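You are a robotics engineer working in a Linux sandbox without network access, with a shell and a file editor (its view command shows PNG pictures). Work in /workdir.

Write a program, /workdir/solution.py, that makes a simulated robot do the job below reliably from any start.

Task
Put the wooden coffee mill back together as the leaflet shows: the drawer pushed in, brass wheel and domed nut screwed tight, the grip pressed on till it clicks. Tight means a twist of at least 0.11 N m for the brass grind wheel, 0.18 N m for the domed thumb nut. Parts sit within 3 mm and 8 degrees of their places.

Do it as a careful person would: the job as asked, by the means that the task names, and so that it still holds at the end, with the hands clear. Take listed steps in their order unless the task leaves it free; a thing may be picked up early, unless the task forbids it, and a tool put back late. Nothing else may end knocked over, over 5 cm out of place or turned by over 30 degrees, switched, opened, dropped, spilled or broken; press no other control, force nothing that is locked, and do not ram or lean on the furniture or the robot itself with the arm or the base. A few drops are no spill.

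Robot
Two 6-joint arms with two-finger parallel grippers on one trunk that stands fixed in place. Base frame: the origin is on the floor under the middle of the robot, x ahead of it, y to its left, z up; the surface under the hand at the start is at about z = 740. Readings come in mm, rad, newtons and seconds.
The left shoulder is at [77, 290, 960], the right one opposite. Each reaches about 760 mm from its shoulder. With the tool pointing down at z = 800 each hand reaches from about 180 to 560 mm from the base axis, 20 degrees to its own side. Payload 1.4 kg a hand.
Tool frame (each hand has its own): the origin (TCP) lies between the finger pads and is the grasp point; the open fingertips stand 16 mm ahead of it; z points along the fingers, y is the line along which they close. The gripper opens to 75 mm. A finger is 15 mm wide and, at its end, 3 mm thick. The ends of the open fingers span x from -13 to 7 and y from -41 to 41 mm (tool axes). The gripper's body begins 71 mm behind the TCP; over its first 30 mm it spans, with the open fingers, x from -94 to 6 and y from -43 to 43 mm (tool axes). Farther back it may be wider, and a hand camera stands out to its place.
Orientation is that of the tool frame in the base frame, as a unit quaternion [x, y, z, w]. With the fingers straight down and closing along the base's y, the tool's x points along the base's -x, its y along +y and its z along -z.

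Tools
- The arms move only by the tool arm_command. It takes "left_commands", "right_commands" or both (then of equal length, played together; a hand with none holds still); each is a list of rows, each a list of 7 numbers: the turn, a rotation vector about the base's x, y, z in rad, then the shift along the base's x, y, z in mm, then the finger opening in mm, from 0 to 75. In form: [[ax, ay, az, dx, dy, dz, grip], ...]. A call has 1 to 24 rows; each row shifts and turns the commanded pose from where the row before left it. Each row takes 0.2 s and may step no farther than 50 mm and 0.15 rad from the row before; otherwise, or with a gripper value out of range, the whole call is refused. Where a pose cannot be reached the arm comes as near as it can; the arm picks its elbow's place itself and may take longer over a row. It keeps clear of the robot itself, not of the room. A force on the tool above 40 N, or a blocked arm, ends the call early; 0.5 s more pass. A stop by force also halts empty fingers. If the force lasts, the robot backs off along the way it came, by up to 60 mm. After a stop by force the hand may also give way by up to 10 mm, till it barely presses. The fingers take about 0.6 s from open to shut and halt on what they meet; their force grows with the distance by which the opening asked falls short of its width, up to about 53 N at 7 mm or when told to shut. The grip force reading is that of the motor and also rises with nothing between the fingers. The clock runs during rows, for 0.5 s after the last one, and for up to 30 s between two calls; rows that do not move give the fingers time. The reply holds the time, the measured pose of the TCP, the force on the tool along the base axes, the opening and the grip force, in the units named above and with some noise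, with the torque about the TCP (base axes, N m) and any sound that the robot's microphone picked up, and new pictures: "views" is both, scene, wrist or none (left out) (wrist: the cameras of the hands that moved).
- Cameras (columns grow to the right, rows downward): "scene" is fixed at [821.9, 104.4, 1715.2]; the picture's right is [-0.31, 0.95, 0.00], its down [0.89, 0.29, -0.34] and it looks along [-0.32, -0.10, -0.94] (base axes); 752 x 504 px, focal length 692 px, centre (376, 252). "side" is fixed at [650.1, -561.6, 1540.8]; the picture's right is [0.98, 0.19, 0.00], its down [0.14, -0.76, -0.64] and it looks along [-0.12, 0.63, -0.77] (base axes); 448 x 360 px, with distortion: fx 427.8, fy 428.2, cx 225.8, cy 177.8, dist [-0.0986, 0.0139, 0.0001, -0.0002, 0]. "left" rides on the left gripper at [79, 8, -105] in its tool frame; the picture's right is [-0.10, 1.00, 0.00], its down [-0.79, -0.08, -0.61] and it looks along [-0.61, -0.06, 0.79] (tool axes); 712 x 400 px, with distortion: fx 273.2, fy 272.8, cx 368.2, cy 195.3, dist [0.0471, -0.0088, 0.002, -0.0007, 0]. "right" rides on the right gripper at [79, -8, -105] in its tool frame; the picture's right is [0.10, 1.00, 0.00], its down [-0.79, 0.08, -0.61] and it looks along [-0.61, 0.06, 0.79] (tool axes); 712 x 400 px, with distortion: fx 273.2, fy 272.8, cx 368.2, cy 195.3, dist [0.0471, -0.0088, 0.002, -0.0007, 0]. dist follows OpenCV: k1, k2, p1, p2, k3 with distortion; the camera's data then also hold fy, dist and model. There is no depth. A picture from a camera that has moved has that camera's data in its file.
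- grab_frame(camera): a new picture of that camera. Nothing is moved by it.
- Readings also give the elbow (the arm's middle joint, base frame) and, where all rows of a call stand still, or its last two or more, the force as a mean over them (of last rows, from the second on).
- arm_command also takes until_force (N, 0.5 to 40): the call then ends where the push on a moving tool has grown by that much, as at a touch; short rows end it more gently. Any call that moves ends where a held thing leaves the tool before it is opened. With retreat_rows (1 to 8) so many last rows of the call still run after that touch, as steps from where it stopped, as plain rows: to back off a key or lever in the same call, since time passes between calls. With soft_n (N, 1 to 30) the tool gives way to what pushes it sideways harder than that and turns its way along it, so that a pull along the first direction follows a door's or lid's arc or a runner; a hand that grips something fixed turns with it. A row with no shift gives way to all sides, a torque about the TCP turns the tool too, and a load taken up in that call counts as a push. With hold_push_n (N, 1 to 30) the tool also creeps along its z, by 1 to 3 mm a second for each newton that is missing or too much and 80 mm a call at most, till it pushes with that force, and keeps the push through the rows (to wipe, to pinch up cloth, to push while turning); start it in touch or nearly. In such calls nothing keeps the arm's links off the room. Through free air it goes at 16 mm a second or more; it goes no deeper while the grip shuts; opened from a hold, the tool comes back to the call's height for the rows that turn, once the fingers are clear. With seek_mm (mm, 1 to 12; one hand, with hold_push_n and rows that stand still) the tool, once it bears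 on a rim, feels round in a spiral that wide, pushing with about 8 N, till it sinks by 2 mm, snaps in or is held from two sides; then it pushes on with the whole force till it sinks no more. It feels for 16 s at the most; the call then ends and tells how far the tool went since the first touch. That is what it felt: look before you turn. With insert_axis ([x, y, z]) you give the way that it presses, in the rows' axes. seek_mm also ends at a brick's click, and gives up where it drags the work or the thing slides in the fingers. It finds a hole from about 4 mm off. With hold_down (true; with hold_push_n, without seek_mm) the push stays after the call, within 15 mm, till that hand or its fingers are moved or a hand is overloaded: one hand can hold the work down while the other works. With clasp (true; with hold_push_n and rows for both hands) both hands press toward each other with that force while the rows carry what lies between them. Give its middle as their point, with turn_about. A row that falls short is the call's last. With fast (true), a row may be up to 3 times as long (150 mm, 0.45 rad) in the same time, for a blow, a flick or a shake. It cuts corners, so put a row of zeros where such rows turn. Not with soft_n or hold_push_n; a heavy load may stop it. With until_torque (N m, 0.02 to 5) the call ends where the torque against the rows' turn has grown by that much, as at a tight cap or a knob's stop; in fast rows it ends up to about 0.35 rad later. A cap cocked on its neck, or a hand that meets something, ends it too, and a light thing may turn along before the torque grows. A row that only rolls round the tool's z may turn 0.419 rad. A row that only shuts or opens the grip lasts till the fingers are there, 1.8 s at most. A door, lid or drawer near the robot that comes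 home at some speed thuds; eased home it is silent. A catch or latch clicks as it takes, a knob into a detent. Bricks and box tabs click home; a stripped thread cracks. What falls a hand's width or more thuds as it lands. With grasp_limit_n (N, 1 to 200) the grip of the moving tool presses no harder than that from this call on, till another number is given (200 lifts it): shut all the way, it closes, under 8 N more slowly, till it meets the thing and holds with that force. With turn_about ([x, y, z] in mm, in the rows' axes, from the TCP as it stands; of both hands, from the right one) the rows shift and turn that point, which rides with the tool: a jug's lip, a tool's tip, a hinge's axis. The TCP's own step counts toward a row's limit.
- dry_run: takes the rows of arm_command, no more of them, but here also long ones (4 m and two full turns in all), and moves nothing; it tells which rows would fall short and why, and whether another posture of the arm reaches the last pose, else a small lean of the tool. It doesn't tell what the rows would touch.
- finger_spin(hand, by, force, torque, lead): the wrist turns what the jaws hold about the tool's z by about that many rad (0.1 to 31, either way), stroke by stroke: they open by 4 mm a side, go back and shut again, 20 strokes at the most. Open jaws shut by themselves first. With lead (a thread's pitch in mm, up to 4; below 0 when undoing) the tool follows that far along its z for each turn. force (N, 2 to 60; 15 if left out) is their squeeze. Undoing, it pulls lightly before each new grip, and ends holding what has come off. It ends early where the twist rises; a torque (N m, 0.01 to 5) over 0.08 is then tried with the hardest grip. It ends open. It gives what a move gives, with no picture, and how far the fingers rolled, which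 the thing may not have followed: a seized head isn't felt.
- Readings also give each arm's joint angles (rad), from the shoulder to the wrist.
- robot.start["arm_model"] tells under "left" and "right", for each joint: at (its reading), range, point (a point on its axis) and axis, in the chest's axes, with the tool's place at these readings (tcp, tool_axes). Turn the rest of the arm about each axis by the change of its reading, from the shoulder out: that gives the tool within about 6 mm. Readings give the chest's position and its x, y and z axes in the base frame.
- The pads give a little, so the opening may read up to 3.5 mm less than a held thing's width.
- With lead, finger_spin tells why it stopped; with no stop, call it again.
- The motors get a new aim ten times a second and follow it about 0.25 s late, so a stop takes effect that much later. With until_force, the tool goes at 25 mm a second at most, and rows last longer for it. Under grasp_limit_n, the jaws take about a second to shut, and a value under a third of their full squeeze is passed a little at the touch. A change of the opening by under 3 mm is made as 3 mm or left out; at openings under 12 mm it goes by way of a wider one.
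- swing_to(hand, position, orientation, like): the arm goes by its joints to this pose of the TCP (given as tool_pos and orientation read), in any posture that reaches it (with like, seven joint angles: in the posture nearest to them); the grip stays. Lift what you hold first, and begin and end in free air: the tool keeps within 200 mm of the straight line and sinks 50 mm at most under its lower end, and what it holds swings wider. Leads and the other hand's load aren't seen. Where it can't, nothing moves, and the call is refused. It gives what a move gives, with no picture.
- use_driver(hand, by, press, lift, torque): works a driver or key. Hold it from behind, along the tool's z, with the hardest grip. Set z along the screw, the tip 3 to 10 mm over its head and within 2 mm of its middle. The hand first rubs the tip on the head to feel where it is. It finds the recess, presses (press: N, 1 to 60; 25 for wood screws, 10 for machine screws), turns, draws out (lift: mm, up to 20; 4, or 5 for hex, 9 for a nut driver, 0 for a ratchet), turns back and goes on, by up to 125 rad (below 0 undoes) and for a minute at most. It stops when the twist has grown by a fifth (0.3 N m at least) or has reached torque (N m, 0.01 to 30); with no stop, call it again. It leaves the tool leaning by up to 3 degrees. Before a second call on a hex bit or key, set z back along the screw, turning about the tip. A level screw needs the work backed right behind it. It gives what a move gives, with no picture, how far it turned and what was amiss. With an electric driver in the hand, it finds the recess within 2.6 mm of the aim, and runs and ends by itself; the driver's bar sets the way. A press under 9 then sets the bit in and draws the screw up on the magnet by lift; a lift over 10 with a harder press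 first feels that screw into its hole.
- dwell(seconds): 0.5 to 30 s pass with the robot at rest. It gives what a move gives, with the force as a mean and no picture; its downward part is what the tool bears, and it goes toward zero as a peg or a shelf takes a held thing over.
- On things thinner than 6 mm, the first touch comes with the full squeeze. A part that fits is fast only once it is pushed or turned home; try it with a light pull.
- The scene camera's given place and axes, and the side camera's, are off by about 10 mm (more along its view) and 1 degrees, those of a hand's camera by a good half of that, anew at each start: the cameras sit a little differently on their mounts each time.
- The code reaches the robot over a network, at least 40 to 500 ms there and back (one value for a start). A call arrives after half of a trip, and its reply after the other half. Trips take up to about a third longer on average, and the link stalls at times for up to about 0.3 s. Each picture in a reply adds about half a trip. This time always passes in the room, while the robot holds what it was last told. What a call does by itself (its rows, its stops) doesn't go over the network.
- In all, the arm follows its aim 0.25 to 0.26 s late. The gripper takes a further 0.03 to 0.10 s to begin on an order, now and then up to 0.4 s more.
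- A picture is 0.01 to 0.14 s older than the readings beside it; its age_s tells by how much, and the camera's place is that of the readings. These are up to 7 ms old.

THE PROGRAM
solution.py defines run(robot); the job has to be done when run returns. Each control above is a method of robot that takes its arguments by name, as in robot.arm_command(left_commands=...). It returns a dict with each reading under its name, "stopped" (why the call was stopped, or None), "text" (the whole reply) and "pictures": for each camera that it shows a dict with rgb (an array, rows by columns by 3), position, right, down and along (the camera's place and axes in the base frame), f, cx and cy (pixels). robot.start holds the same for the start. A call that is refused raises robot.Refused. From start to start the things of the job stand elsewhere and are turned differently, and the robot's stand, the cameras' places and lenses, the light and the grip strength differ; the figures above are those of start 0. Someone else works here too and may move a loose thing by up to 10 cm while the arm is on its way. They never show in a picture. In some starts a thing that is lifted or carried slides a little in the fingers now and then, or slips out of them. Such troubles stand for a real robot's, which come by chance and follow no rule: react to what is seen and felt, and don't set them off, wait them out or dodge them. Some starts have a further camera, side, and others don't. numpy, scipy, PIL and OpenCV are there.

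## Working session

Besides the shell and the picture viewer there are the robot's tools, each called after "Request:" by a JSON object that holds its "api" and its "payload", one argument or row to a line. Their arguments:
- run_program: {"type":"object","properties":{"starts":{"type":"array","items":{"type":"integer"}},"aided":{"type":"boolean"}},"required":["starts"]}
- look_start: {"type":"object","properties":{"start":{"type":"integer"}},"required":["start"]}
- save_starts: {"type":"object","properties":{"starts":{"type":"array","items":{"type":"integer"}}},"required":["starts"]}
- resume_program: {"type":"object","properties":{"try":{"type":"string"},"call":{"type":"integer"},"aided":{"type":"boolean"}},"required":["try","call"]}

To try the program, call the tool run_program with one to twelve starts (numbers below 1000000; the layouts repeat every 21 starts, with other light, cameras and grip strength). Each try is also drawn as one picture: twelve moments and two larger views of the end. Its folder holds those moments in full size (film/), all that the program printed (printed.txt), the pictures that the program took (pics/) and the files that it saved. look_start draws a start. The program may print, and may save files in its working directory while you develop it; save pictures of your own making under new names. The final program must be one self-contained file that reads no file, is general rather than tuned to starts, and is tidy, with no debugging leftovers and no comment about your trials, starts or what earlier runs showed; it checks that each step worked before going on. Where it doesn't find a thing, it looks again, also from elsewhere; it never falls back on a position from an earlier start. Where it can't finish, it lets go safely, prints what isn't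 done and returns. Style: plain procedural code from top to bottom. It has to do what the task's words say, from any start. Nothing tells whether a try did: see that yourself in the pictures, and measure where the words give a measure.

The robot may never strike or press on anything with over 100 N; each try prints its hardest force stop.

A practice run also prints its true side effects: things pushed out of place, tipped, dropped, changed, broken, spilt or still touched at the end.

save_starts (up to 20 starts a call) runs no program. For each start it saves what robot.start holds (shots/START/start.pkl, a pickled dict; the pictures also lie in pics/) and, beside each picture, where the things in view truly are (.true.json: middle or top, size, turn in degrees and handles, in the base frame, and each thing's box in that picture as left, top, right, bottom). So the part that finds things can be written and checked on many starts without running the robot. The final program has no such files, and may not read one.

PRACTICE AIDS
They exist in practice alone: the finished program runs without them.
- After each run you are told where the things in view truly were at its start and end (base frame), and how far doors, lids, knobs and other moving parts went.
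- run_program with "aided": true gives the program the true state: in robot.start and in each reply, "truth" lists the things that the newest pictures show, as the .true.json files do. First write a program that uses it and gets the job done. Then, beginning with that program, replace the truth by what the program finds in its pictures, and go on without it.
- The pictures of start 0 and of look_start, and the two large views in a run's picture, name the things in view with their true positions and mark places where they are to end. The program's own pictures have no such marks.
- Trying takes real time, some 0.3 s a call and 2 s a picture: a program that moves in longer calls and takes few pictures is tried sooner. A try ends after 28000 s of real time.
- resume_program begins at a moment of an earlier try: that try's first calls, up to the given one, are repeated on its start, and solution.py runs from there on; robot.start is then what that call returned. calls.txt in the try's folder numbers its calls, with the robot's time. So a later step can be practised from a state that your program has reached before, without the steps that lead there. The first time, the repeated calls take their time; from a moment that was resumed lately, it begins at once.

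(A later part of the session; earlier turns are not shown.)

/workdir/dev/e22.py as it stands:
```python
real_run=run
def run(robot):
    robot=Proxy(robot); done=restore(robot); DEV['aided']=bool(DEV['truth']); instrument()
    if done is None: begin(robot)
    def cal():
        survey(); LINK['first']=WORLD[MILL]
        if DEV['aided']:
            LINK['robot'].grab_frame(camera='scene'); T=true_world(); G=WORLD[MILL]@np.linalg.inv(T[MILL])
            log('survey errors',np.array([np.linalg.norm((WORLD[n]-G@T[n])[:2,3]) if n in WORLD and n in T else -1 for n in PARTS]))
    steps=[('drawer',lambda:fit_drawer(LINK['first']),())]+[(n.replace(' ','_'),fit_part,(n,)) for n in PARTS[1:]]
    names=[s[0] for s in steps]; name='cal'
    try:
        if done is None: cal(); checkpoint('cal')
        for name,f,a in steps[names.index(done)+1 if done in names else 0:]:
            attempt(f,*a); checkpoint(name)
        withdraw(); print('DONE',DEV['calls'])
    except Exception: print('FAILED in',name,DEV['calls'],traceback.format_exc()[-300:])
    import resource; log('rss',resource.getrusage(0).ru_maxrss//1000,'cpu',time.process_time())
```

```bash
cd /workdir/dev; wc -l p/*.py h.py e22.py; cat mk.sh; cat p/0_head.py p/1_kin.py p/2_mesh.py
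```

```text
    44 p/0_head.py
   156 p/1_kin.py
   123 p/2_mesh.py
   238 p/3_vision.py
   126 p/4_calib.py
   228 p/5_motion.py
   136 p/6_survey.py
   253 p/7_handle.py
   408 p/8_act.py
   122 p/9_find.py
    94 p/A_job.py
   117 h.py
    18 e22.py
  2063 total
#!/bin/bash
cd /workdir/dev; cat "$@" > ../solution.py; python3 -m py_compile ../solution.py && echo built
"""Puts the wooden coffee mill together with two arms."""
import cv2
import numpy as np
from scipy import linalg, ndimage, sparse
from scipy.sparse.csgraph import connected_components
from scipy.spatial.distance import cdist
from scipy.spatial.transform import Rotation

# Lengths are in mm, angles in rad, forces in N.
UP = np.array([0.0, 0.0, 1.0])
DEGREE = np.pi / 180
TABLE = 740.0
SIDE = {"left": 1.0, "right": -1.0}
OTHER = {"left": "right", "right": "left"}

ARM_ROOT = np.array([60.0, 300.0, 960.0])
UPPER_ARM, FOREARM, TOOL_AHEAD, TOOL_ASIDE = 264.0, np.hypot(245, 60), 166.3, 44.0
JOINT_LOW = np.array([-1.2, -1.5, 0.48, -1.45, -1.45, -1.98])
JOINT_HIGH = np.array([1.2, 2.0, 3.0, 1.45, 1.45, 1.98])
STIFFNESS = np.array([80.0, 80.0, 80.0, 10.0, 10.0, 10.0])  # N m per rad
ROW_GRAIN = np.repeat([10.0, 1e4], 3)
FRICTION = np.array([0.15, 0.25, 0.3, 0.22, 0.25, 0.22]) * DEGREE

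# What an arm's readings leave out: where each kind of error lies in the vector, its usual value and its spread.
OFFSET, SAG, PLAY, MOUNT, BASE = (slice(k, k + 6) for k in range(0, 30, 6))
USUAL_ERRORS = np.r_[np.zeros(6), np.array([0, 0.045, 0.035, 0.32, 0.37, 0]) * DEGREE,
                     -0.37, -0.04, -0.04, -0.03, -0.12, -0.14, np.zeros(6), 0, 0, 0, 0, -0.9 * DEGREE, 0]
ERROR_SPREAD = np.r_[np.array([1, 1, 1, 4, 2.5, 3]) * DEGREE, np.array([1e-3, 0.012, 0.02, 0.06, 0.1, 1e-3]) * DEGREE,
                     0.1, 0.03, 0.03, 0.03, 0.03, 0.05, 7, 4, 7, np.full(3, 0.4 * DEGREE),
                     12, 4, 6, np.array([0.2, 0.2, 0.01]) * DEGREE]
EDGE_NOISE = 0.7
POSE_SLACK = np.r_[0.35, 0.6, 0.35, np.full(3, 0.07 * DEGREE)]
SCENE_SLACK = np.r_[15, 15, 25, np.full(3, 1.2 * DEGREE)]

ARM = {}       # per hand: calibration, last command and what it holds
WORLD = {}     # per thing: its pose in the room
MOUNTED = []   # the things that ride on the mill
LINK = {}      # the robot and its newest readings


class Trouble(Exception):
    """A step of the job that could not be done."""


# ---------------------------------------------------------------- poses

def pose_of(turn=np.eye(3), shift=(0, 0, 0)):
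    """A 4 x 4 pose, or a stack of them."""
    turn, shift = np.asarray(turn, float), np.asarray(shift, float)
    pose = np.zeros(np.broadcast_shapes(turn.shape[:-2], shift.shape[:-1]) + (4, 4))
    pose[..., :3, :3], pose[..., :3, 3], pose[..., 3, 3] = turn, shift, 1
    return pose


def spin(vector):
    return Rotation.from_rotvec(np.reshape(vector, (-1, 3))).as_matrix().reshape(np.shape(vector) + (3,))


def upright(point, yaw=0.0):
    return pose_of(spin(np.multiply.outer(yaw, UP)), point)


def apply(pose, points):
    return np.asarray(points, float) @ pose[:3, :3].T + pose[:3, 3]


def shifted(pose, shift):
    return pose_of(pose[..., :3, :3], pose[..., :3, 3] + shift)


def nudged(pose, step):
    """The pose shifted by step[:3] and turned about its own origin by step[3:], both in room axes."""
    return pose_of(spin(step[..., 3:]) @ pose[..., :3, :3], pose[..., :3, 3] + step[..., :3])


def step_between(start, end):
    turn = Rotation.from_matrix(end[..., :3, :3] @ np.swapaxes(start[..., :3, :3], -1, -2))
    return np.concatenate([end[..., :3, 3] - start[..., :3, 3], turn.as_rotvec()], -1)


def swung(pose, point, angle):
    """The pose turned about the vertical through a point."""
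    return upright(point, angle) @ shifted(pose, -np.asarray(point, float))


def yaw_of(pose):
    return np.arctan2(pose[..., 1, 0] - pose[..., 0, 1], pose[..., 0, 0] + pose[..., 1, 1])


def lean_of(pose):
    return np.arccos(np.clip(pose[..., 2, 2], -1, 1))


def wrapped(angle, period=2 * np.pi):
    return (angle + period / 2) % period - period / 2


def level(angle):
    """The horizontal unit vector of a heading."""
    return np.stack([np.cos(angle), np.sin(angle), np.zeros_like(angle)], -1)


def tool_pose(point, heading, pitch):
    """Jaws level, fingers leaning from straight down by the pitch toward the heading."""
    heading, pitch = np.broadcast_arrays(np.asarray(heading, float), np.asarray(pitch, float))
    sine, cosine = np.sin(pitch)[..., None], np.cos(pitch)[..., None]
    ahead = level(heading)
    return pose_of(np.stack([-cosine * ahead - sine * UP, level(heading + np.pi / 2), sine * ahead - cosine * UP], -1), point)


# ---------------------------------------------------------------- the arms

def chain(hand, joints):
    """Tool pose and link points for joints (azimuth, shoulder, elbow, wrist pitch, wrist swing, roll)."""
    azimuth, shoulder, elbow, wrist, swing, roll = np.moveaxis(np.asarray(joints, float)[..., None], -2, 0)
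    out, across = level(azimuth[..., 0]), level(azimuth[..., 0] + np.pi / 2)

    def way(angle):
        return np.sin(angle) * out + np.cos(angle) * UP

    root = ARM_ROOT * [1, SIDE[hand], 1] + 20 * out
    knee = root + UPPER_ARM * way(shoulder)
    bend = knee + 60 * way(shoulder + elbow - np.pi / 2)
    cuff = bend + 245 * way(shoulder + elbow)
    palm = cuff + 74 * way(shoulder + elbow + wrist)
    under = way(shoulder + elbow + wrist + np.pi / 2)
    z = np.cos(swing) * way(shoulder + elbow + wrist) + np.sin(swing) * across
    x = np.cos(roll) * under + np.sin(roll) * np.cross(z, under)
    tool = pose_of(np.stack([x, np.cross(z, x), z], -1), palm + TOOL_AHEAD * z + TOOL_ASIDE * x)
    return tool, (root, knee, bend, cuff, palm, under)


def unchain(hand, tool):
    """The joints that give a tool pose; out of reach, the elbow comes out straight."""
    x, z = tool[..., :3, 0], tool[..., :3, 2]
    palm = tool[..., :3, 3] - TOOL_AHEAD * z - TOOL_ASIDE * x - ARM_ROOT * [1, SIDE[hand], 1]
    azimuth = np.arctan2(palm[..., 1], palm[..., 0])
    out = level(azimuth)
    swing = np.arcsin(np.clip((z * level(azimuth + np.pi / 2)).sum(-1), -1, 1))
    pitch = np.arctan2((z * out).sum(-1), -z[..., 2])
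    reach, rise = (palm * out).sum(-1) - 20 - 74 * np.sin(pitch), palm[..., 2] + 74 * np.cos(pitch)
    fold = np.arccos(np.clip((reach ** 2 + rise ** 2 - UPPER_ARM ** 2 - FOREARM ** 2) / (2 * UPPER_ARM * FOREARM), -1, 1))
    shoulder = np.arctan2(reach, rise) - np.arctan2(FOREARM * np.sin(fold), UPPER_ARM + FOREARM * np.cos(fold))
    elbow = fold + np.arctan2(60, 245)
    under = -np.cos(pitch)[..., None] * out - np.sin(pitch)[..., None] * UP
    roll = np.arctan2((x * np.cross(z, under)).sum(-1), (x * under).sum(-1))
    return np.stack([azimuth, shoulder, elbow, np.pi - pitch - shoulder - elbow, swing, roll], -1)


def gravity_load(hand, joints):
    """The torque of the arm's own weight on each joint, in N m."""
    tool, (root, knee, bend, cuff, palm, _) = chain(hand, joints[..., None, :] + 1e-4 * np.eye(7, 6))
    energy = 9.81e-3 * (0.735 * (root + knee) + 0.49 * (bend + cuff) + 0.235 * (cuff + palm)
                        + 1.1 * palm + 73.5 * tool[..., :3, 2])[..., 2]
    return (energy[..., 6:] - energy[..., :6]) / 1e-4


def joint_error(errors, load, lag):
    """How far the links stand from the motors' readings: offset, sag under their weight, and play."""
    return errors[..., OFFSET] + errors[..., SAG] * load + errors[..., PLAY] * np.clip(lag, -0.008, 0.008)


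def base_of(hand, errors):
    root = ARM_ROOT * [1, SIDE[hand], 1]
    return nudged(upright(root), errors[..., BASE]) @ upright(-root)


def mount_of(hand, errors):
    return nudged(ARM[hand]["mount"], errors[..., MOUNT])


def true_tool(hand, joints, lag):
    """Where the fingers truly are when the motors read these joints and trail their aim by lag."""
    arm = ARM[hand]
    return arm["base"] @ chain(hand, joints + joint_error(arm["errors"], gravity_load(hand, joints), lag))[0] @ arm["fingers"]


def link_joints(hand, tool):
    """The angles of the links that put the fingers at a true pose."""
    return unchain(hand, np.linalg.inv(ARM[hand]["base"]) @ tool @ np.linalg.inv(ARM[hand]["fingers"]))


def motor_joints(hand, links):
    return links - joint_error(ARM[hand]["errors"], gravity_load(hand, links), 0.0)


def range_left(hand, links):
    """How far the joints are from the ends of their range; a stretched arm is unsteady and bends its wrist less far."""
    motors = motor_joints(hand, links)
    return np.min([(motors - JOINT_LOW).min(-1), (JOINT_HIGH - motors).min(-1), 0.4 * (motors[..., 2] - 0.6),
                   1.05 + 0.42 * motors[..., 2] - motors[..., 3]], axis=0)


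def jacobian(hand, joints):
    """For each joint, the tool's shift (m) and turn per rad."""
    tools = chain(hand, joints[..., None, :] + 1e-5 * np.eye(7, 6))[0]
    return step_between(tools[..., 6:, :, :].repeat(6, -3).reshape(-1, 4, 4), tools[..., :6, :, :].reshape(-1, 4, 4)).reshape(
        joints.shape + (6,)) * np.repeat([1e2, 1e5], 3)


# ---------------------------------------------------------------- shapes

def tube(rings):
    """Corners and quadrilateral faces of a solid given as a row of closed rings."""
    count, sides = rings.shape[:2]
    faces = [[i * sides + k, i * sides + (k + 1) % sides, (i + 1) * sides + (k + 1) % sides, (i + 1) * sides + k]
             for i in range(count - 1) for k in range(sides)]
    return rings.reshape(-1, 3), np.array(faces)


def lathe(profile, pose=np.eye(4), sides=32):
    """A turned solid from (radius, height) pairs, running from the foot outward and up."""
    circle = level(np.arange(sides) * 2 * np.pi / sides)
    return tube(np.array([apply(pose, radius * circle + height * UP) for radius, height in profile]))


def loft(levels):
    """A solid from rectangles (x from, x to, y from, y to, height), running as for lathe."""
    return tube(np.array([[[x1, y1, z], [x0, y1, z], [x0, y0, z], [x1, y0, z]] for x0, x1, y0, y1, z in levels], float))


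def slab(profile, x=0.0, y=0.0):
    """A closed solid from (half width, half depth, height) triples around (x, y)."""
    profile = [(0, 0, profile[0][2]), *profile, (0, 0, profile[-1][2])]
    return loft([(x - a, x + a, y - b, y + b, z) for a, b, z in profile])


def model(*solids, spacing=1.5, counts=None):
    """Triangles of some solids, and points along their edges with the normals of the two faces there."""
    triangles, edges = [], []
    for corners, faces in solids:
        quad = corners[faces]
        normal = np.cross(quad[:, 2] - quad[:, 0], quad[:, 3] - quad[:, 1])
        normal /= np.linalg.norm(normal, axis=1, keepdims=True) + 1e-12
        triangles += [quad[:, [0, 1, 2]], quad[:, [0, 2, 3]]]
        owner = {(face[k], face[(k + 1) % 4]): i for i, face in enumerate(faces.tolist()) for k in range(4)}
        edges += [[corners[a], corners[b], normal[i], normal[owner[b, a]]]
                  for (a, b), i in owner.items() if a < b and (b, a) in owner]
    edges, triangles = np.array(edges), np.concatenate(triangles)
    bend, length = (edges[:, 2] * edges[:, 3]).sum(1), np.linalg.norm(edges[:, 1] - edges[:, 0], axis=1)
    if counts is None:
        counts = np.where((bend < 0.9999) & (length > 0.2), np.ceil(length / spacing), 0).astype(int)
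    share = np.concatenate([(np.arange(count) + 0.5) / max(count, 1) for count in counts])[:, None]
    edges, bend, length = (np.repeat(values, counts, axis=0) for values in (edges, bend, length))
    area = np.linalg.norm(np.cross(triangles[:, 1] - triangles[:, 0], triangles[:, 2] - triangles[:, 0]), axis=1)
    return {"points": edges[:, 0] + share * (edges[:, 1] - edges[:, 0]), "along": (edges[:, 1] - edges[:, 0]) / length[:, None],
            "normals": edges[:, 2:], "sharp": bend < 0.75, "triangles": triangles[area > 1e-6], "counts": counts}


def ring(bore, radius, low, high, pose=np.eye(4)):
    return lathe([(bore, low), (radius, low), (radius, high), (bore, high), (bore, low)], pose)


def finger(side):
    """A finger in the tool's axes, with its pad on the middle plane."""
    levels = [(0, 0, 0, -66), (-60, 7.4, 23, -66), (-60, 7.4, 23, -54), (-44, 6.7, 17.3, -38), (-33.7, 6.1, 11.4, -23),
              (-26, 5.7, 6.4, -8), (-9.6, 5.8, 2.7, 14.6), (-8, 4.4, 1, 15.5), (0, 0, 0.5, 15.5)]
    return loft([(back, front, *sorted((0.5 * side, thick * side)), z) for back, front, thick, z in levels])


def box(x, y, low, high, at=(0, 0), rounding=0.0):
    """A solid to keep clear of: its pose, its half sizes and the radius of its upright edges."""
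    return upright([*at, (low + high) / 2]), np.array([x, y, (high - low) / 2]), rounding


def post(radius, low, high, at=(0, 0)):
    return box(radius, radius, low, high, at, radius)


MILL, DRAWER, CONE, BURR, SLEEVE, HOPPER = "mill box", "drawer", "cone burr", "ring burr", "sleeve", "hopper"
WHEEL, LOCK, CRANK, NUT, GRIP, LEAFLET = "brass wheel", "lock ring", "crank", "domed nut", "grip", "leaflet"
SPINDLE, PIN, SPOKES = "spindle", "crank pin", "hopper spokes"
PARTS = [DRAWER, CONE, BURR, SLEEVE, HOPPER, WHEEL, LOCK, CRANK, NUT, GRIP]  # in the leaflet's order
ROUND = [CONE, BURR, SLEEVE, WHEEL, LOCK, NUT, GRIP, SPINDLE, PIN]
THROW = np.array([77.5, 0.0, 0.0])
PIN_PROFILE = [(0, 0), (9.1, 0), (9.1, 7.4), (2.8, 7.4), (2.8, 20.5), (1.8, 22), (0, 22)]
SPOKE_SOLIDS = [slab([(15, 3.8, 44), (15, 3.8, 48.8)], x) for x in (-24, 24)]

# Each thing's origin is at the middle of its foot; the crank's is under its hub, the drawer's behind its front.
SHAPES = {
    MILL: model(slab([(62.3, 62.3, 2.5), (64, 64, 4.2), (64, 64, 12.6), (62, 62, 14.6)]), slab([(52, 52, 14.6), (52, 52, 79)]),
                slab([(56.6, 56.6, 79), (57.6, 57.6, 80), (57.6, 57.6, 84), (56.6, 56.6, 85)]), ring(26.6, 28.5, 85, 90),
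                lathe([(0, 85), (4.7, 85), (4.7, 152.6), (3.7, 153.6), (0, 153.6)], sides=24),
                slab([(29, 0.05, 14.6), (29, 0.05, 53.2)], y=-52.05), slab([(25.5, 0.05, 57.7), (25.5, 0.05, 74.3)], y=-52.3)),
    SPINDLE: model(lathe([(0, 153.6), (2.6, 153.6), (2.6, 189), (1.6, 190), (0, 190)], sides=24), spacing=1),
    DRAWER: model(loft([(0, 0, 0, 0, 0), (-26, 26, 0, 76.5, 0), (-26, 26, 0, 76.5, 32.6), (-22.3, 22.3, 0, 72.8, 32.6),
                        (-22.3, 22.3, 0, 72.8, 3), (0, 0, 0, 0, 3)]), slab([(27.5, 3.65, 0), (27.5, 3.65, 37.9)], y=-3.65),
                  lathe([(0, 0), (4.5, 0), (4.5, 11), (9.8, 11), (9.8, 22), (0, 22)], pose_of(spin([np.pi / 2, 0, 0]), [0, -7.3, 20.5]))),
    CONE: model(lathe([(5.1, 0), (15.1, 0), (15.1, 3.8), (10.9, 14.4), (8.9, 14.4), (8.9, 26), (5.1, 26), (5.1, 0)])),
    BURR: model(lathe([(16.4, 0), (22, 0), (22, 18.5), (20.7, 19.8), (16.4, 19.8), (16.4, 0)])),
    SLEEVE: model(ring(5.15, 8, 0, 22)),
    HOPPER: model(lathe([(23, 0), (26, 0), (26, 17), (42, 33), (42, 48.8), (39, 48.8), (39, 34), (23, 18), (23, 0)], sides=48),
                  ring(5.4, 10, 41, 48.8), *SPOKE_SOLIDS),
    SPOKES: model(*SPOKE_SOLIDS),
    WHEEL: model(ring(5, 15.5, 0, 12.4)),
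    LOCK: model(ring(3.2, 11.9, 0, 8.2)),
    CRANK: model(ring(3, 11, 0, 16), slab([(30, 6.6, 0), (30, 6.6, 7.5)], 39), lathe(PIN_PROFILE, upright(THROW))),
    PIN: model(lathe(PIN_PROFILE), spacing=1),
    NUT: model(lathe([(0, 0), (12.8, 0), (12.8, 13.5), (12, 13.5), (9.3, 18.7), (6.2, 20.8), (0, 21.5)])),
    GRIP: model(lathe([(0, 0), (11, 0), (11, 20.6), (14.4, 22.3), (14.6, 28.3), (13.9, 31.5), (7.1, 37), (0, 37.2)])),
    LEAFLET: model(loft([(0, 0, -93, -93, 2), (-210, 210, -96, -90, 2), (-210, 210, 55, 61, 264), (0, 0, 58, 58, 264)]), spacing=4),
}
FINGERS = {side: model(finger(side)) for side in (1, -1)}

SOLIDS = {
    MILL: [box(64, 64, 0, 15), box(52, 52, 15, 79), box(58, 58, 79, 85), post(28.5, 85, 90), post(4.8, 85, 154)],
    SPINDLE: [post(2.8, 154, 190)], PIN: [],
    DRAWER: [box(28, 3.7, 0, 38, (0, -3.7)), box(10, 11, 10, 31, (0, -18)), box(26, 38, 0, 3, (0, 38)), box(26, 2, 0, 33, (0, 74.5)),
             box(2, 38, 0, 33, (-24, 38)), box(2, 38, 0, 33, (24, 38))],
    CONE: [post(15, 0, 8), post(13, 8, 15), post(9, 15, 26)], BURR: [post(22, 0, 20)], SLEEVE: [post(8, 0, 22)],
    HOPPER: [post(26, 0, 20), post(42, 25, 49)], WHEEL: [post(16, 0, 12)], LOCK: [post(12, 0, 8)],
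    CRANK: [post(11, 0, 16), box(39, 7, 0, 8, (39, 0)), post(9.5, 0, 8, THROW[:2]), post(3, 8, 22, THROW[:2])],
    NUT: [post(13, 0, 21.5)], GRIP: [post(11, 0, 21), post(14.5, 21, 37)],
    LEAFLET: [(pose_of(spin([-30 * DEGREE, 0, 0]), [0, -17.5, 133]), np.array([210, 3, 152]), 0.0), box(210, 96, 0, 6), box(30, 50, 0, 170, (0, 48))],
}
# Places that are not this job's: the robot's own trunk and the neighbouring work places with their leaflets.
KEEP_OUT = [box(150, 230, 0, 900), box(190, 300, TABLE, TABLE + 22, (570, -625)), box(190, 200, TABLE, TABLE + 45, (570, -715)),
            box(400, 200, TABLE, TABLE + 270, (500, 830)),
            *((upright([261, -620, TABLE], np.pi / 2) @ pose, half + 4, 0.0) for pose, half, _ in SOLIDS[LEAFLET])]
WEIGHT = {DRAWER: 0.9, CONE: 0.5, BURR: 0.9, HOPPER: 1.3, WHEEL: 0.6, CRANK: 0.5, NUT: 0.5}
EXTENT = {name: np.linalg.norm(shape["points"], axis=1).max() for name, shape in SHAPES.items()}
```

```bash
cd /workdir/dev; cat p/3_vision.py p/4_calib.py
```

```text
# ---------------------------------------------------------------- seeing

def to_pixels(view, points):
    """Pixel places of points given in the camera's axes."""
    depth = np.maximum(points[..., 2], 1.0)
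    x, y = np.clip(points[..., 0] / depth, -2, 2), np.clip(points[..., 1] / depth, -1.3, 1.3)
    (k1, k2, p1, p2, k3), lens = view["dist"], view["lens"]
    r = x * x + y * y
    gain = 1 + r * (k1 + r * (k2 + r * k3))
    return np.stack([lens[0, 0] * (x * gain + 2 * p1 * x * y + p2 * (r + 2 * x * x)) + lens[0, 2],
                     lens[1, 1] * (y * gain + p1 * (r + 2 * y * y) + 2 * p2 * x * y) + lens[1, 2]], -1)


def to_rays(view, pixels):
    """Directions, in the camera's axes, in which these pixels look."""
    flat = cv2.undistortPointsIter(np.asarray(pixels, float)[:, None], view["lens"], view["dist"], None, None, (3, 20, 1e-9))
    return np.c_[flat[:, 0], np.ones(len(flat))]


def values_at(image, pixels):
    """The values of the nearest pixels."""
    column, row = np.moveaxis(np.rint(pixels).astype(int), -1, 0)
    return image[np.clip(row, 0, image.shape[0] - 1), np.clip(column, 0, image.shape[1] - 1)]


def hidden(points, triangles):
    """Which points lie behind one of the triangles; all in the camera's axes."""
    a, b, c = triangles[:, 0], triangles[:, 1], triangles[:, 2]
    volume = (a * np.cross(b, c)).sum(1)
    a, b, c, volume = (values[volume < -1e-3] for values in (a, b, c, volume))
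    u, v, w = ((np.cross(p, q) / volume[:, None]) @ points.T for p, q in ((b, c), (c, a), (a, b)))
    return ((u >= 0) & (v >= 0) & (w >= 0) & (u + v + w > 1 + 0.7 / np.linalg.norm(points, axis=1))).any(0)


def outline(view, shape, place, screens=(), cell=3.0):
    """Indices of the edge points of a shape that the camera sees; place takes the shape to the camera's axes."""
    eye = -place[:3, 3] @ place[:3, :3]
    facing = np.einsum("nkj,nj->nk", shape["normals"], eye - shape["points"]) > 0
    index = np.r_[np.where(facing[:, 0] != facing[:, 1])[0], np.where(shape["sharp"] & facing.all(1))[0]]
    points = apply(place, shape["points"][index])
    pixels = to_pixels(view, points)
    keep = np.where((points[:, 2] > 25) & values_at(view["free"], pixels).astype(bool))[0]
    keep = keep[np.unique((pixels[keep] // cell) @ [1, 4096], return_index=True)[1]]
    for triangles in (apply(place, shape["triangles"]), *screens):
        keep = keep[~hidden(points[keep], triangles)]
    return index[keep]


def edge_frame(view, points, along):
    """Pixel places and unit normals, in the picture, of edge points given in the camera's axes."""
    pixels = to_pixels(view, points)
    run = to_pixels(view, points + 0.1 * along) - pixels
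    run /= np.linalg.norm(run, axis=-1, keepdims=True) + 1e-9
    return pixels, np.stack([-run[..., 1], run[..., 0]], -1)


def find_edges(view, pixels, normals, reach):
    """Distance along each normal to the likeliest edge in the picture, and how clear that edge is (0 to 1)."""
    steps = np.arange(-np.ceil(reach) - 1.5, np.ceil(reach) + 1.6, 0.5)
    runs = np.array([-1.2, 0, 1.2])[:, None] * (normals[:, ::-1] * [1, -1])[:, None]
    grid = (pixels[:, None] + steps[:, None] * normals[:, None])[:, :, None] + runs[:, None]
    samples = cv2.remap(view["image"], grid.reshape(len(pixels), -1, 2).astype(np.float32), None, cv2.INTER_LINEAR,
                        borderMode=cv2.BORDER_REPLICATE)
    profile = samples.reshape(len(pixels), len(steps), 3, 3).mean(2)
    slope = np.linalg.norm(profile[:, 2:] - profile[:, :-2], axis=-1)
    before, here, after = slope[:, :-2], slope[:, 1:-1], slope[:, 2:]
    clear = ((here >= after) & (here > before)) * here ** 2 / (here ** 2 + 9.0 ** 2)
    row, best = np.arange(len(pixels)), (clear * here ** 0.25 * np.exp(-(steps[2:-2] / reach) ** 2)).argmax(1)
    between = np.clip((after - before) / (2 * here - before - after + 1e-6), -1, 1)[row, best]
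    return steps[best + 2] + 0.25 * between, clear[row, best]


def edge_rows(view, shape, pose, index, reach):
    """For edge points of a shape: where they are in the room, the picture's offset there, its rate per mm and its weight."""
    place = np.linalg.inv(view["pose"]) @ pose
    points = apply(place, shape["points"][index])
    pixels, normals = edge_frame(view, points, shape["along"][index] @ place[:3, :3].T)
    offset, clear = find_edges(view, pixels, normals, reach)
    rate = ((to_pixels(view, points[:, None] + 0.01 * view["pose"][:3, :3]) - pixels[:, None]) * normals[:, None]).sum(-1) / 0.01
    return apply(pose, shape["points"][index]), offset, rate, clear / (1 + (offset / (0.4 * reach)) ** 2)


def camera_pose(picture):
    left, _, right = np.linalg.svd(np.column_stack([picture["right"], picture["down"], picture["along"]]))
    return pose_of(left @ right, picture["position"])


def finger_poses(tool, gap):
    return {side: tool @ upright([0, side * gap / 2, 0]) for side in FINGERS}


def blot(mask, view, points, margin):
    """Blanks the part of a picture mask that these room points span."""
    local = apply(np.linalg.inv(view["pose"]), points)
    hull = cv2.convexHull(np.rint(to_pixels(view, local[local[:, 2] > 5])).astype(np.int32))
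    if hull is not None:
        cv2.fillConvexPoly(mask, hull, 0)
        cv2.polylines(mask, [hull], True, 0, 2 * margin)


def view_of(camera, picture):
    """A picture with what the arms read when it was taken."""
    rgb = np.ascontiguousarray(picture["rgb"][..., :3])
    view = {"camera": camera, "rgb": rgb, "image": cv2.GaussianBlur(rgb, (0, 0), 0.6),
            "lens": np.array([[picture["f"], 0, picture["cx"] - 0.5], [0, picture.get("fy", picture["f"]), picture["cy"] - 0.5], [0, 0, 1]]),
            "dist": np.array(picture.get("dist", np.zeros(5)), float), "arms": {hand: (*posture(hand), gap_of(hand)) for hand in SIDE}}
    if camera not in SIDE:
        view["slack"] = SCENE_SLACK / (15 if camera in LINK else 1)
        return placed_view(view, LINK.get(camera, camera_pose(picture)))
    view["joints"], view["lag"], view["gap"], view["slack"] = *view["arms"][camera], POSE_SLACK
    return placed_view(view, true_tool(camera, view["joints"], view["lag"]) @ eye_of(camera))


def placed_view(view, pose):
    """A view with its camera at this pose, and with the robot's own body masked out."""
    view = {**view, "pose": pose, "free": np.pad(np.ones(np.subtract(view["rgb"].shape[:2], 8), np.uint8), 4), "fingers": {}}
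    view.pop("slope", None)
    for hand, (joints, lag, gap) in view["arms"].items():
        if hand == view["camera"]:
            tool = view["tool"] = pose @ np.linalg.inv(eye_of(hand))
            blot(view["free"], view, apply(tool, slab([(52, 62, -92), (52, 62, -60)], -42)[0]), 5)
        else:
            tool = true_tool(hand, joints, lag)
            centres, radii = arm_balls(hand, link_joints(hand, tool)[None], np.zeros((0, 4)))
            centres = apply(np.linalg.inv(pose), centres[0])
            for centre, pixel, radius in zip(centres, to_pixels(view, centres), radii):
                if centre[2] > radius:
                    cv2.circle(view["free"], np.rint(pixel).astype(int), int(view["lens"][0, 0] * (radius + 4) / centre[2]), 0, -1)
        view["fingers"][hand] = [apply(place, FINGERS[side]["triangles"]) for side, place in finger_poses(tool, gap).items()]
    return view


def eye_of(hand):
    """The hand camera's pose in the axes of the fingers."""
    return np.linalg.inv(ARM[hand]["fingers"]) @ mount_of(hand, ARM[hand]["errors"])


def look(camera):
    return view_of(camera, LINK["robot"].grab_frame(camera=camera)["pictures"][camera])


def seen_edges(view, name, pose, others, cell=3.0):
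    """The outline of a thing, less what the fingers and the other things cover."""
    to_camera = np.linalg.inv(view["pose"])
    sight = pose[:3, 3] - view["pose"][:3, 3]
    screens = [triangles for pair in view["fingers"].values() for triangles in pair]
    for other, other_pose in others.items():
        offset = other_pose[:3, 3] - view["pose"][:3, 3]
        aside = np.linalg.norm(offset - sight * np.clip(offset @ sight / (sight @ sight), 0, 1))
        if other != name and aside < EXTENT[name] + EXTENT[other]:
            screens.append(apply(other_pose, SHAPES[other]["triangles"]))
    return outline(view, SHAPES[name], to_camera @ pose, [apply(to_camera, triangles) for triangles in screens], cell)


def fit(views, poses, spreads, reaches):
    """Moves things, and the cameras within their slack, till the things' outlines lie on the pictures' edges.

    What is mounted goes along with the mill. Returns the new poses, for each thing the share of its outline that lies
    on an edge and that outline's length, and the cameras' poses.
    """
    names, views = list(poses), [dict(view) for view in views]
    members = [(i, name, np.eye(4)) for i, name in enumerate(names)]
    members += [(names.index(MILL), name, np.linalg.inv(WORLD[MILL]) @ WORLD[name]) for name in MOUNTED if MILL in poses and name not in poses]
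    first = np.array([*poses.values(), *(view["pose"] for view in views)])
    trust = 1 / np.concatenate([spreads[name] * [1, 1, 1, 1, 1, 0.01 if name in ROUND else 1] for name in names]
                               + [view["slack"] for view in views]) ** 2
    now, edges = first, {}
    for turn, reach in enumerate(reaches):
        system, pull = np.diag(trust), -trust * step_between(first, now).ravel()
        placed = {**WORLD, **{name: now[i] @ relative for i, name, relative in members}}
        on_edge, total = np.zeros(len(names)), np.zeros(len(names))
        for k, view in enumerate(views, len(names)):
            view["pose"] = now[k]
            for i, name, _ in members:
                if turn % 2 == 0:
                    edges[k, name] = seen_edges(view, name, placed[name], placed)
                if len(edges[k, name]) < 4:
                    continue
                points, offset, rate, weight = edge_rows(view, SHAPES[name], placed[name], edges[k, name], reach)
                rows = np.c_[rate, np.cross(points - now[i, :3, 3], rate), -rate, -np.cross(points - now[k, :3, 3], rate)]
                where = np.r_[6 * i:6 * i + 6, 6 * k:6 * k + 6]
                system[np.ix_(where, where)] += rows.T @ (rows * weight[:, None]) / EDGE_NOISE ** 2
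                pull[where] += rows.T @ (weight * offset) / EDGE_NOISE ** 2
                on_edge[i] += (weight > 0.12).sum()
                total[i] += len(weight)
        now = nudged(now, np.linalg.solve(system, pull).reshape(-1, 6))
    return dict(zip(names, now)), {name: (on_edge[i] / max(total[i], 1), total[i]) for i, name in enumerate(names)}, now[len(names):]


def slope_map(view, mask):
    """Per pixel, the doubled direction of the picture's edge there, scaled by how clear that edge is."""
    smooth = cv2.GaussianBlur(view["rgb"].astype(np.float32), (0, 0), 1.0)
    across, down = (cv2.Sobel(smooth, -1, *way) / 8 for way in ((1, 0), (0, 1)))
    terms = np.dstack([(across ** 2 - down ** 2).sum(2), 2 * (across * down).sum(2)])
    return (terms * (mask / ((across ** 2 + down ** 2).sum(2) + 16))[..., None]).astype(np.float16)


def sampled(view, image, points, shifts):
    """For each shift of some room points, what an image of the view holds where they come to lie; yields it in parts."""
    to_camera = np.linalg.inv(view["pose"])
    for part in np.array_split(shifts, len(shifts) * len(points) // 60000 + 1):
        yield values_at(image, to_pixels(view, apply(to_camera, points) + (part @ to_camera[:3, :3].T)[:, None]))


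def edge_score(view, name, pose, shifts, others):
    """For each shift of a thing: how much of its outline runs along edges, and that outline's length."""
    index = seen_edges(view, name, pose, others, 4.0)
    if not len(index):
        return np.zeros(len(shifts)), 0
    if "slope" not in view:
        view["slope"] = slope_map(view, view["free"])
    index = index[::len(index) // 160 + 1]
    place, points = np.linalg.inv(view["pose"]) @ pose, SHAPES[name]["points"][index]
    x, y = edge_frame(view, apply(place, points), SHAPES[name]["along"][index] @ place[:3, :3].T)[1].T
    return np.concatenate([np.maximum(slope[..., 0] * (x * x - y * y) + slope[..., 1] * 2 * x * y, 0).sum(1)
                           for slope in sampled(view, view["slope"], apply(pose, points), shifts)]), len(index)


def grid(span, step, heights=(0,)):
    line = np.arange(-np.ceil(span / step), np.ceil(span / step) + 1) * step
    return np.stack(np.meshgrid(line, line, heights), -1).reshape(-1, 3)


def best_place(views, name, poses, shifts):
    """Of some poses of a thing, each with some shifts, the one whose outline the pictures bear out best."""
    scores = []
    for pose in poses:
        parts = [edge_score(view, name, pose, shifts, WORLD) for view in views]
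        scores.append(sum(score for score, _ in parts) / (sum(count for _, count in parts) + 10))
    which, shift = np.unravel_index(np.argmax(scores), np.shape(scores))
    return shifted(poses[which], shifts[shift]), scores[which][shift]


def best_turn(views, name, pose):
    """The turn of a thing about its own axis that the pictures bear out best."""
    return best_place(views, name, pose @ upright(np.zeros(3), np.arange(-20, 21) * DEGREE), np.zeros((1, 3)))[0]


# ---------------------------------------------------------------- calibration

def picture_features(view):
    """Distinct points of a picture, as directions from the camera, and their descriptors."""
    sift = cv2.SIFT_create(1500, 3, 0.02, 10, 1.6, enable_precise_upscale=True)
    mask = view["free"].copy()
    for triangles in view["fingers"][view["camera"]]:
        blot(mask, view, triangles.reshape(-1, 3), 20)
    keys, words = sift.detectAndCompute(cv2.cvtColor(view["rgb"], cv2.COLOR_RGB2GRAY), mask)
    if words is None:
        return np.zeros((0, 2)), np.zeros((0, 128), np.float32)
    return to_rays(view, np.array([key.pt for key in keys]))[:, :2], np.sqrt(words / words.sum(1, keepdims=True))


def point_tracks(views):
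    """Points seen in three pictures or more: each sighting's picture, point and direction."""
    features = [picture_features(view) for view in views]
    first = np.r_[0, np.cumsum([len(rays) for rays, _ in features])]
    pairs = []
    for i, j in zip(*np.tril_indices(len(views), -1)):
        (rays_i, words_i), (rays_j, words_j) = features[i], features[j]
        if min(len(rays_i), len(rays_j)) < 20:
            continue
        likeness = words_i @ words_j.T
        rows, best = np.arange(len(rays_i)), likeness.argmax(1)
        mutual, top = likeness.argmax(0)[best] == rows, likeness[rows, best]
        likeness[rows, best] = 0
        rows = rows[mutual & (1 - top < 0.56 * (1 - likeness.max(1)))]
        if len(rows) < 15:
            continue
        found, agrees = cv2.findEssentialMat(rays_i[rows], rays_j[best[rows]], np.eye(3), cv2.USAC_MAGSAC, 0.999, 0.003)
        if found is not None and (agrees > 0).sum() >= 14:
            rows = rows[agrees[:, 0] > 0]
            pairs.append([first[i] + rows, first[j] + best[rows]])
    if not pairs:
        raise Trouble("the hand cameras see too little to be calibrated")
    pairs = np.concatenate(pairs, axis=1)
    count, point = connected_components(sparse.coo_matrix((np.ones(pairs.shape[1]), pairs), (first[-1],) * 2), False)
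    picture = np.repeat(np.arange(len(views)), np.diff(first))
    sightings = np.bincount(point)
    pictures = np.bincount(np.unique(np.c_[point, picture], axis=0)[:, 0], minlength=count)
    keep = ((sightings >= 3) & (sightings == pictures))[point]
    return picture[keep], np.unique(point[keep], return_inverse=True)[1], np.vstack([rays for rays, _ in features])[keep]


def summed(index, values, count):
    total = np.zeros((count,) + values.shape[1:])
    np.add.at(total, index, values)
    return total


def modelled_cameras(views, errors):
    """The cameras' poses for the arms' errors, and how they change with these."""
    poses, slopes = [], np.zeros((len(views), 6, 2, errors.shape[1]))
    for k, view in enumerate(views):
        hand, which = view["camera"], list(SIDE).index(view["camera"])
        varied = errors[which] + 1e-5 * np.eye(errors.shape[1] + 1, errors.shape[1])
        links = view["joints"] + joint_error(varied, gravity_load(hand, view["joints"]), view["lag"])
        pose = base_of(hand, varied) @ chain(hand, links)[0] @ mount_of(hand, varied)
        poses.append(pose[-1])
        slopes[k, :, which] = step_between(pose[-1], pose[:-1]).T / 1e-5
    return np.array(poses), slopes.reshape(6 * len(views), -1)


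def calibrate(views):
    """Finds both arms' errors by bundle adjustment; returns how many points of each picture agree with them."""
    picture, point, seen = point_tracks(views)
    count, size = point.max() + 1, len(views)
    usual, variance = np.tile(USUAL_ERRORS, 2), np.tile(ERROR_SPREAD, 2) ** 2
    errors = usual.copy()
    poses = modelled_cameras(views, errors.reshape(2, -1))[0]
    middle = poses[:, :3, 3].mean(0)

    # Points are kept as unit 4-vectors, so that far ones do no harm.
    eyes = (poses[picture, :3, 3] - middle) / 300
    rays = np.einsum("nij,nj->ni", poses[picture, :3, :3], np.c_[seen, np.ones(len(seen))])
    rays /= np.linalg.norm(rays, axis=1, keepdims=True)
    across = np.eye(3) - rays[:, :, None] * rays[:, None]
    meeting = np.linalg.solve(summed(point, across, count) + 1e-9 * np.eye(3), summed(point, across @ eyes[..., None], count))[..., 0]
    eye, ray = (summed(point, v, count) / np.bincount(point)[:, None] for v in (eyes, rays))
    depth = ((meeting - eye) * ray).sum(1, keepdims=True)
    points = np.c_[eye + ray * np.where(depth < 0.3, 7, np.minimum(depth, 10)), np.ones(count)]

    for turn in range(36):
        points /= np.linalg.norm(points, axis=1, keepdims=True)
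        tangent = np.swapaxes(np.linalg.svd(points[:, None])[2][:, 1:], 1, 2)
        eyes, axes, nearness = (poses[picture, :3, 3] - middle) / 300, poses[picture, :3, :3], points[point, 3:]
        sight = points[point, :3] - nearness * eyes
        local = np.einsum("nji,nj->ni", axes, sight)
        depth = np.maximum(local[:, 2:], 1e-3)
        miss = 273 * (local[:, :2] / depth - seen)
        slope = np.concatenate([np.broadcast_to(np.eye(2), (len(seen), 2, 2)), -(local[:, :2] / depth)[..., None]], 2)
        slope = 273 / depth[..., None] * slope @ np.swapaxes(axes, 1, 2)
        by_pose = np.concatenate([-slope * nearness[..., None] / 300, np.cross(slope, sight[:, None])], 2)
        by_point = np.concatenate([slope, -slope @ eyes[..., None]], 2) @ tangent[point]
        distance = np.linalg.norm(miss, axis=1)
        weight = (local[:, 2] > 1e-3) / (1 + (distance / max(0.5, 30 * 0.8 ** turn)) ** 2) ** (1 if turn < 26 else 2) / 0.4 ** 2
        pose_rows, point_rows = (np.swapaxes(v, 1, 2) * weight[:, None, None] for v in (by_pose, by_point))
        point_system = summed(point, point_rows @ by_point, count)
        damping = 1 + 1e-4 * (turn < 28) * np.trace(point_system, axis1=1, axis2=2)
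        point_inverse = np.linalg.inv(point_system + np.eye(3) * damping[:, None, None])
        point_pull = summed(point, point_rows @ miss[..., None], count)
        coupling = np.zeros((size, 6, count, 3))
        coupling[picture, :, point] = pose_rows @ by_point
        coupling = coupling.reshape(6 * size, count, 3)
        reduced = np.einsum("anj,njk->ank", coupling, point_inverse, optimize=True).reshape(6 * size, -1)
        system = linalg.block_diag(*summed(picture, pose_rows @ by_pose, size)) - reduced @ coupling.reshape(6 * size, -1).T
        pull = summed(picture, pose_rows @ miss[..., None], size).ravel() - reduced @ point_pull.ravel()

        # The arm model ties the cameras together; its errors follow from where the cameras come to lie.
        modelled, slopes = modelled_cameras(views, errors.reshape(2, -1))
        tie = np.linalg.inv(slopes * variance @ slopes.T + np.diag(np.tile(POSE_SLACK, size) ** 2))
        stray = step_between(modelled, poses).ravel() + slopes @ (errors - usual)
        step = -np.linalg.solve(system + tie, pull + tie @ stray)
        errors = usual + variance * (slopes.T @ tie @ (stray + step))
        poses = nudged(poses, step.reshape(size, 6))
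        move = -point_inverse @ (point_pull + np.tensordot(step, coupling, 1)[..., None])
        points += (tangent @ move)[..., 0] * np.minimum(1, 0.2 / (np.linalg.norm(move, axis=1) + 1e-9))

    for hand, found in zip(SIDE, errors.reshape(2, -1)):
        ARM[hand].update(errors=found, base=base_of(hand, found))
    for view, pose in zip(views, poses):
        view["pose"] = pose
    return np.bincount(picture[distance < 1], minlength=size)
```

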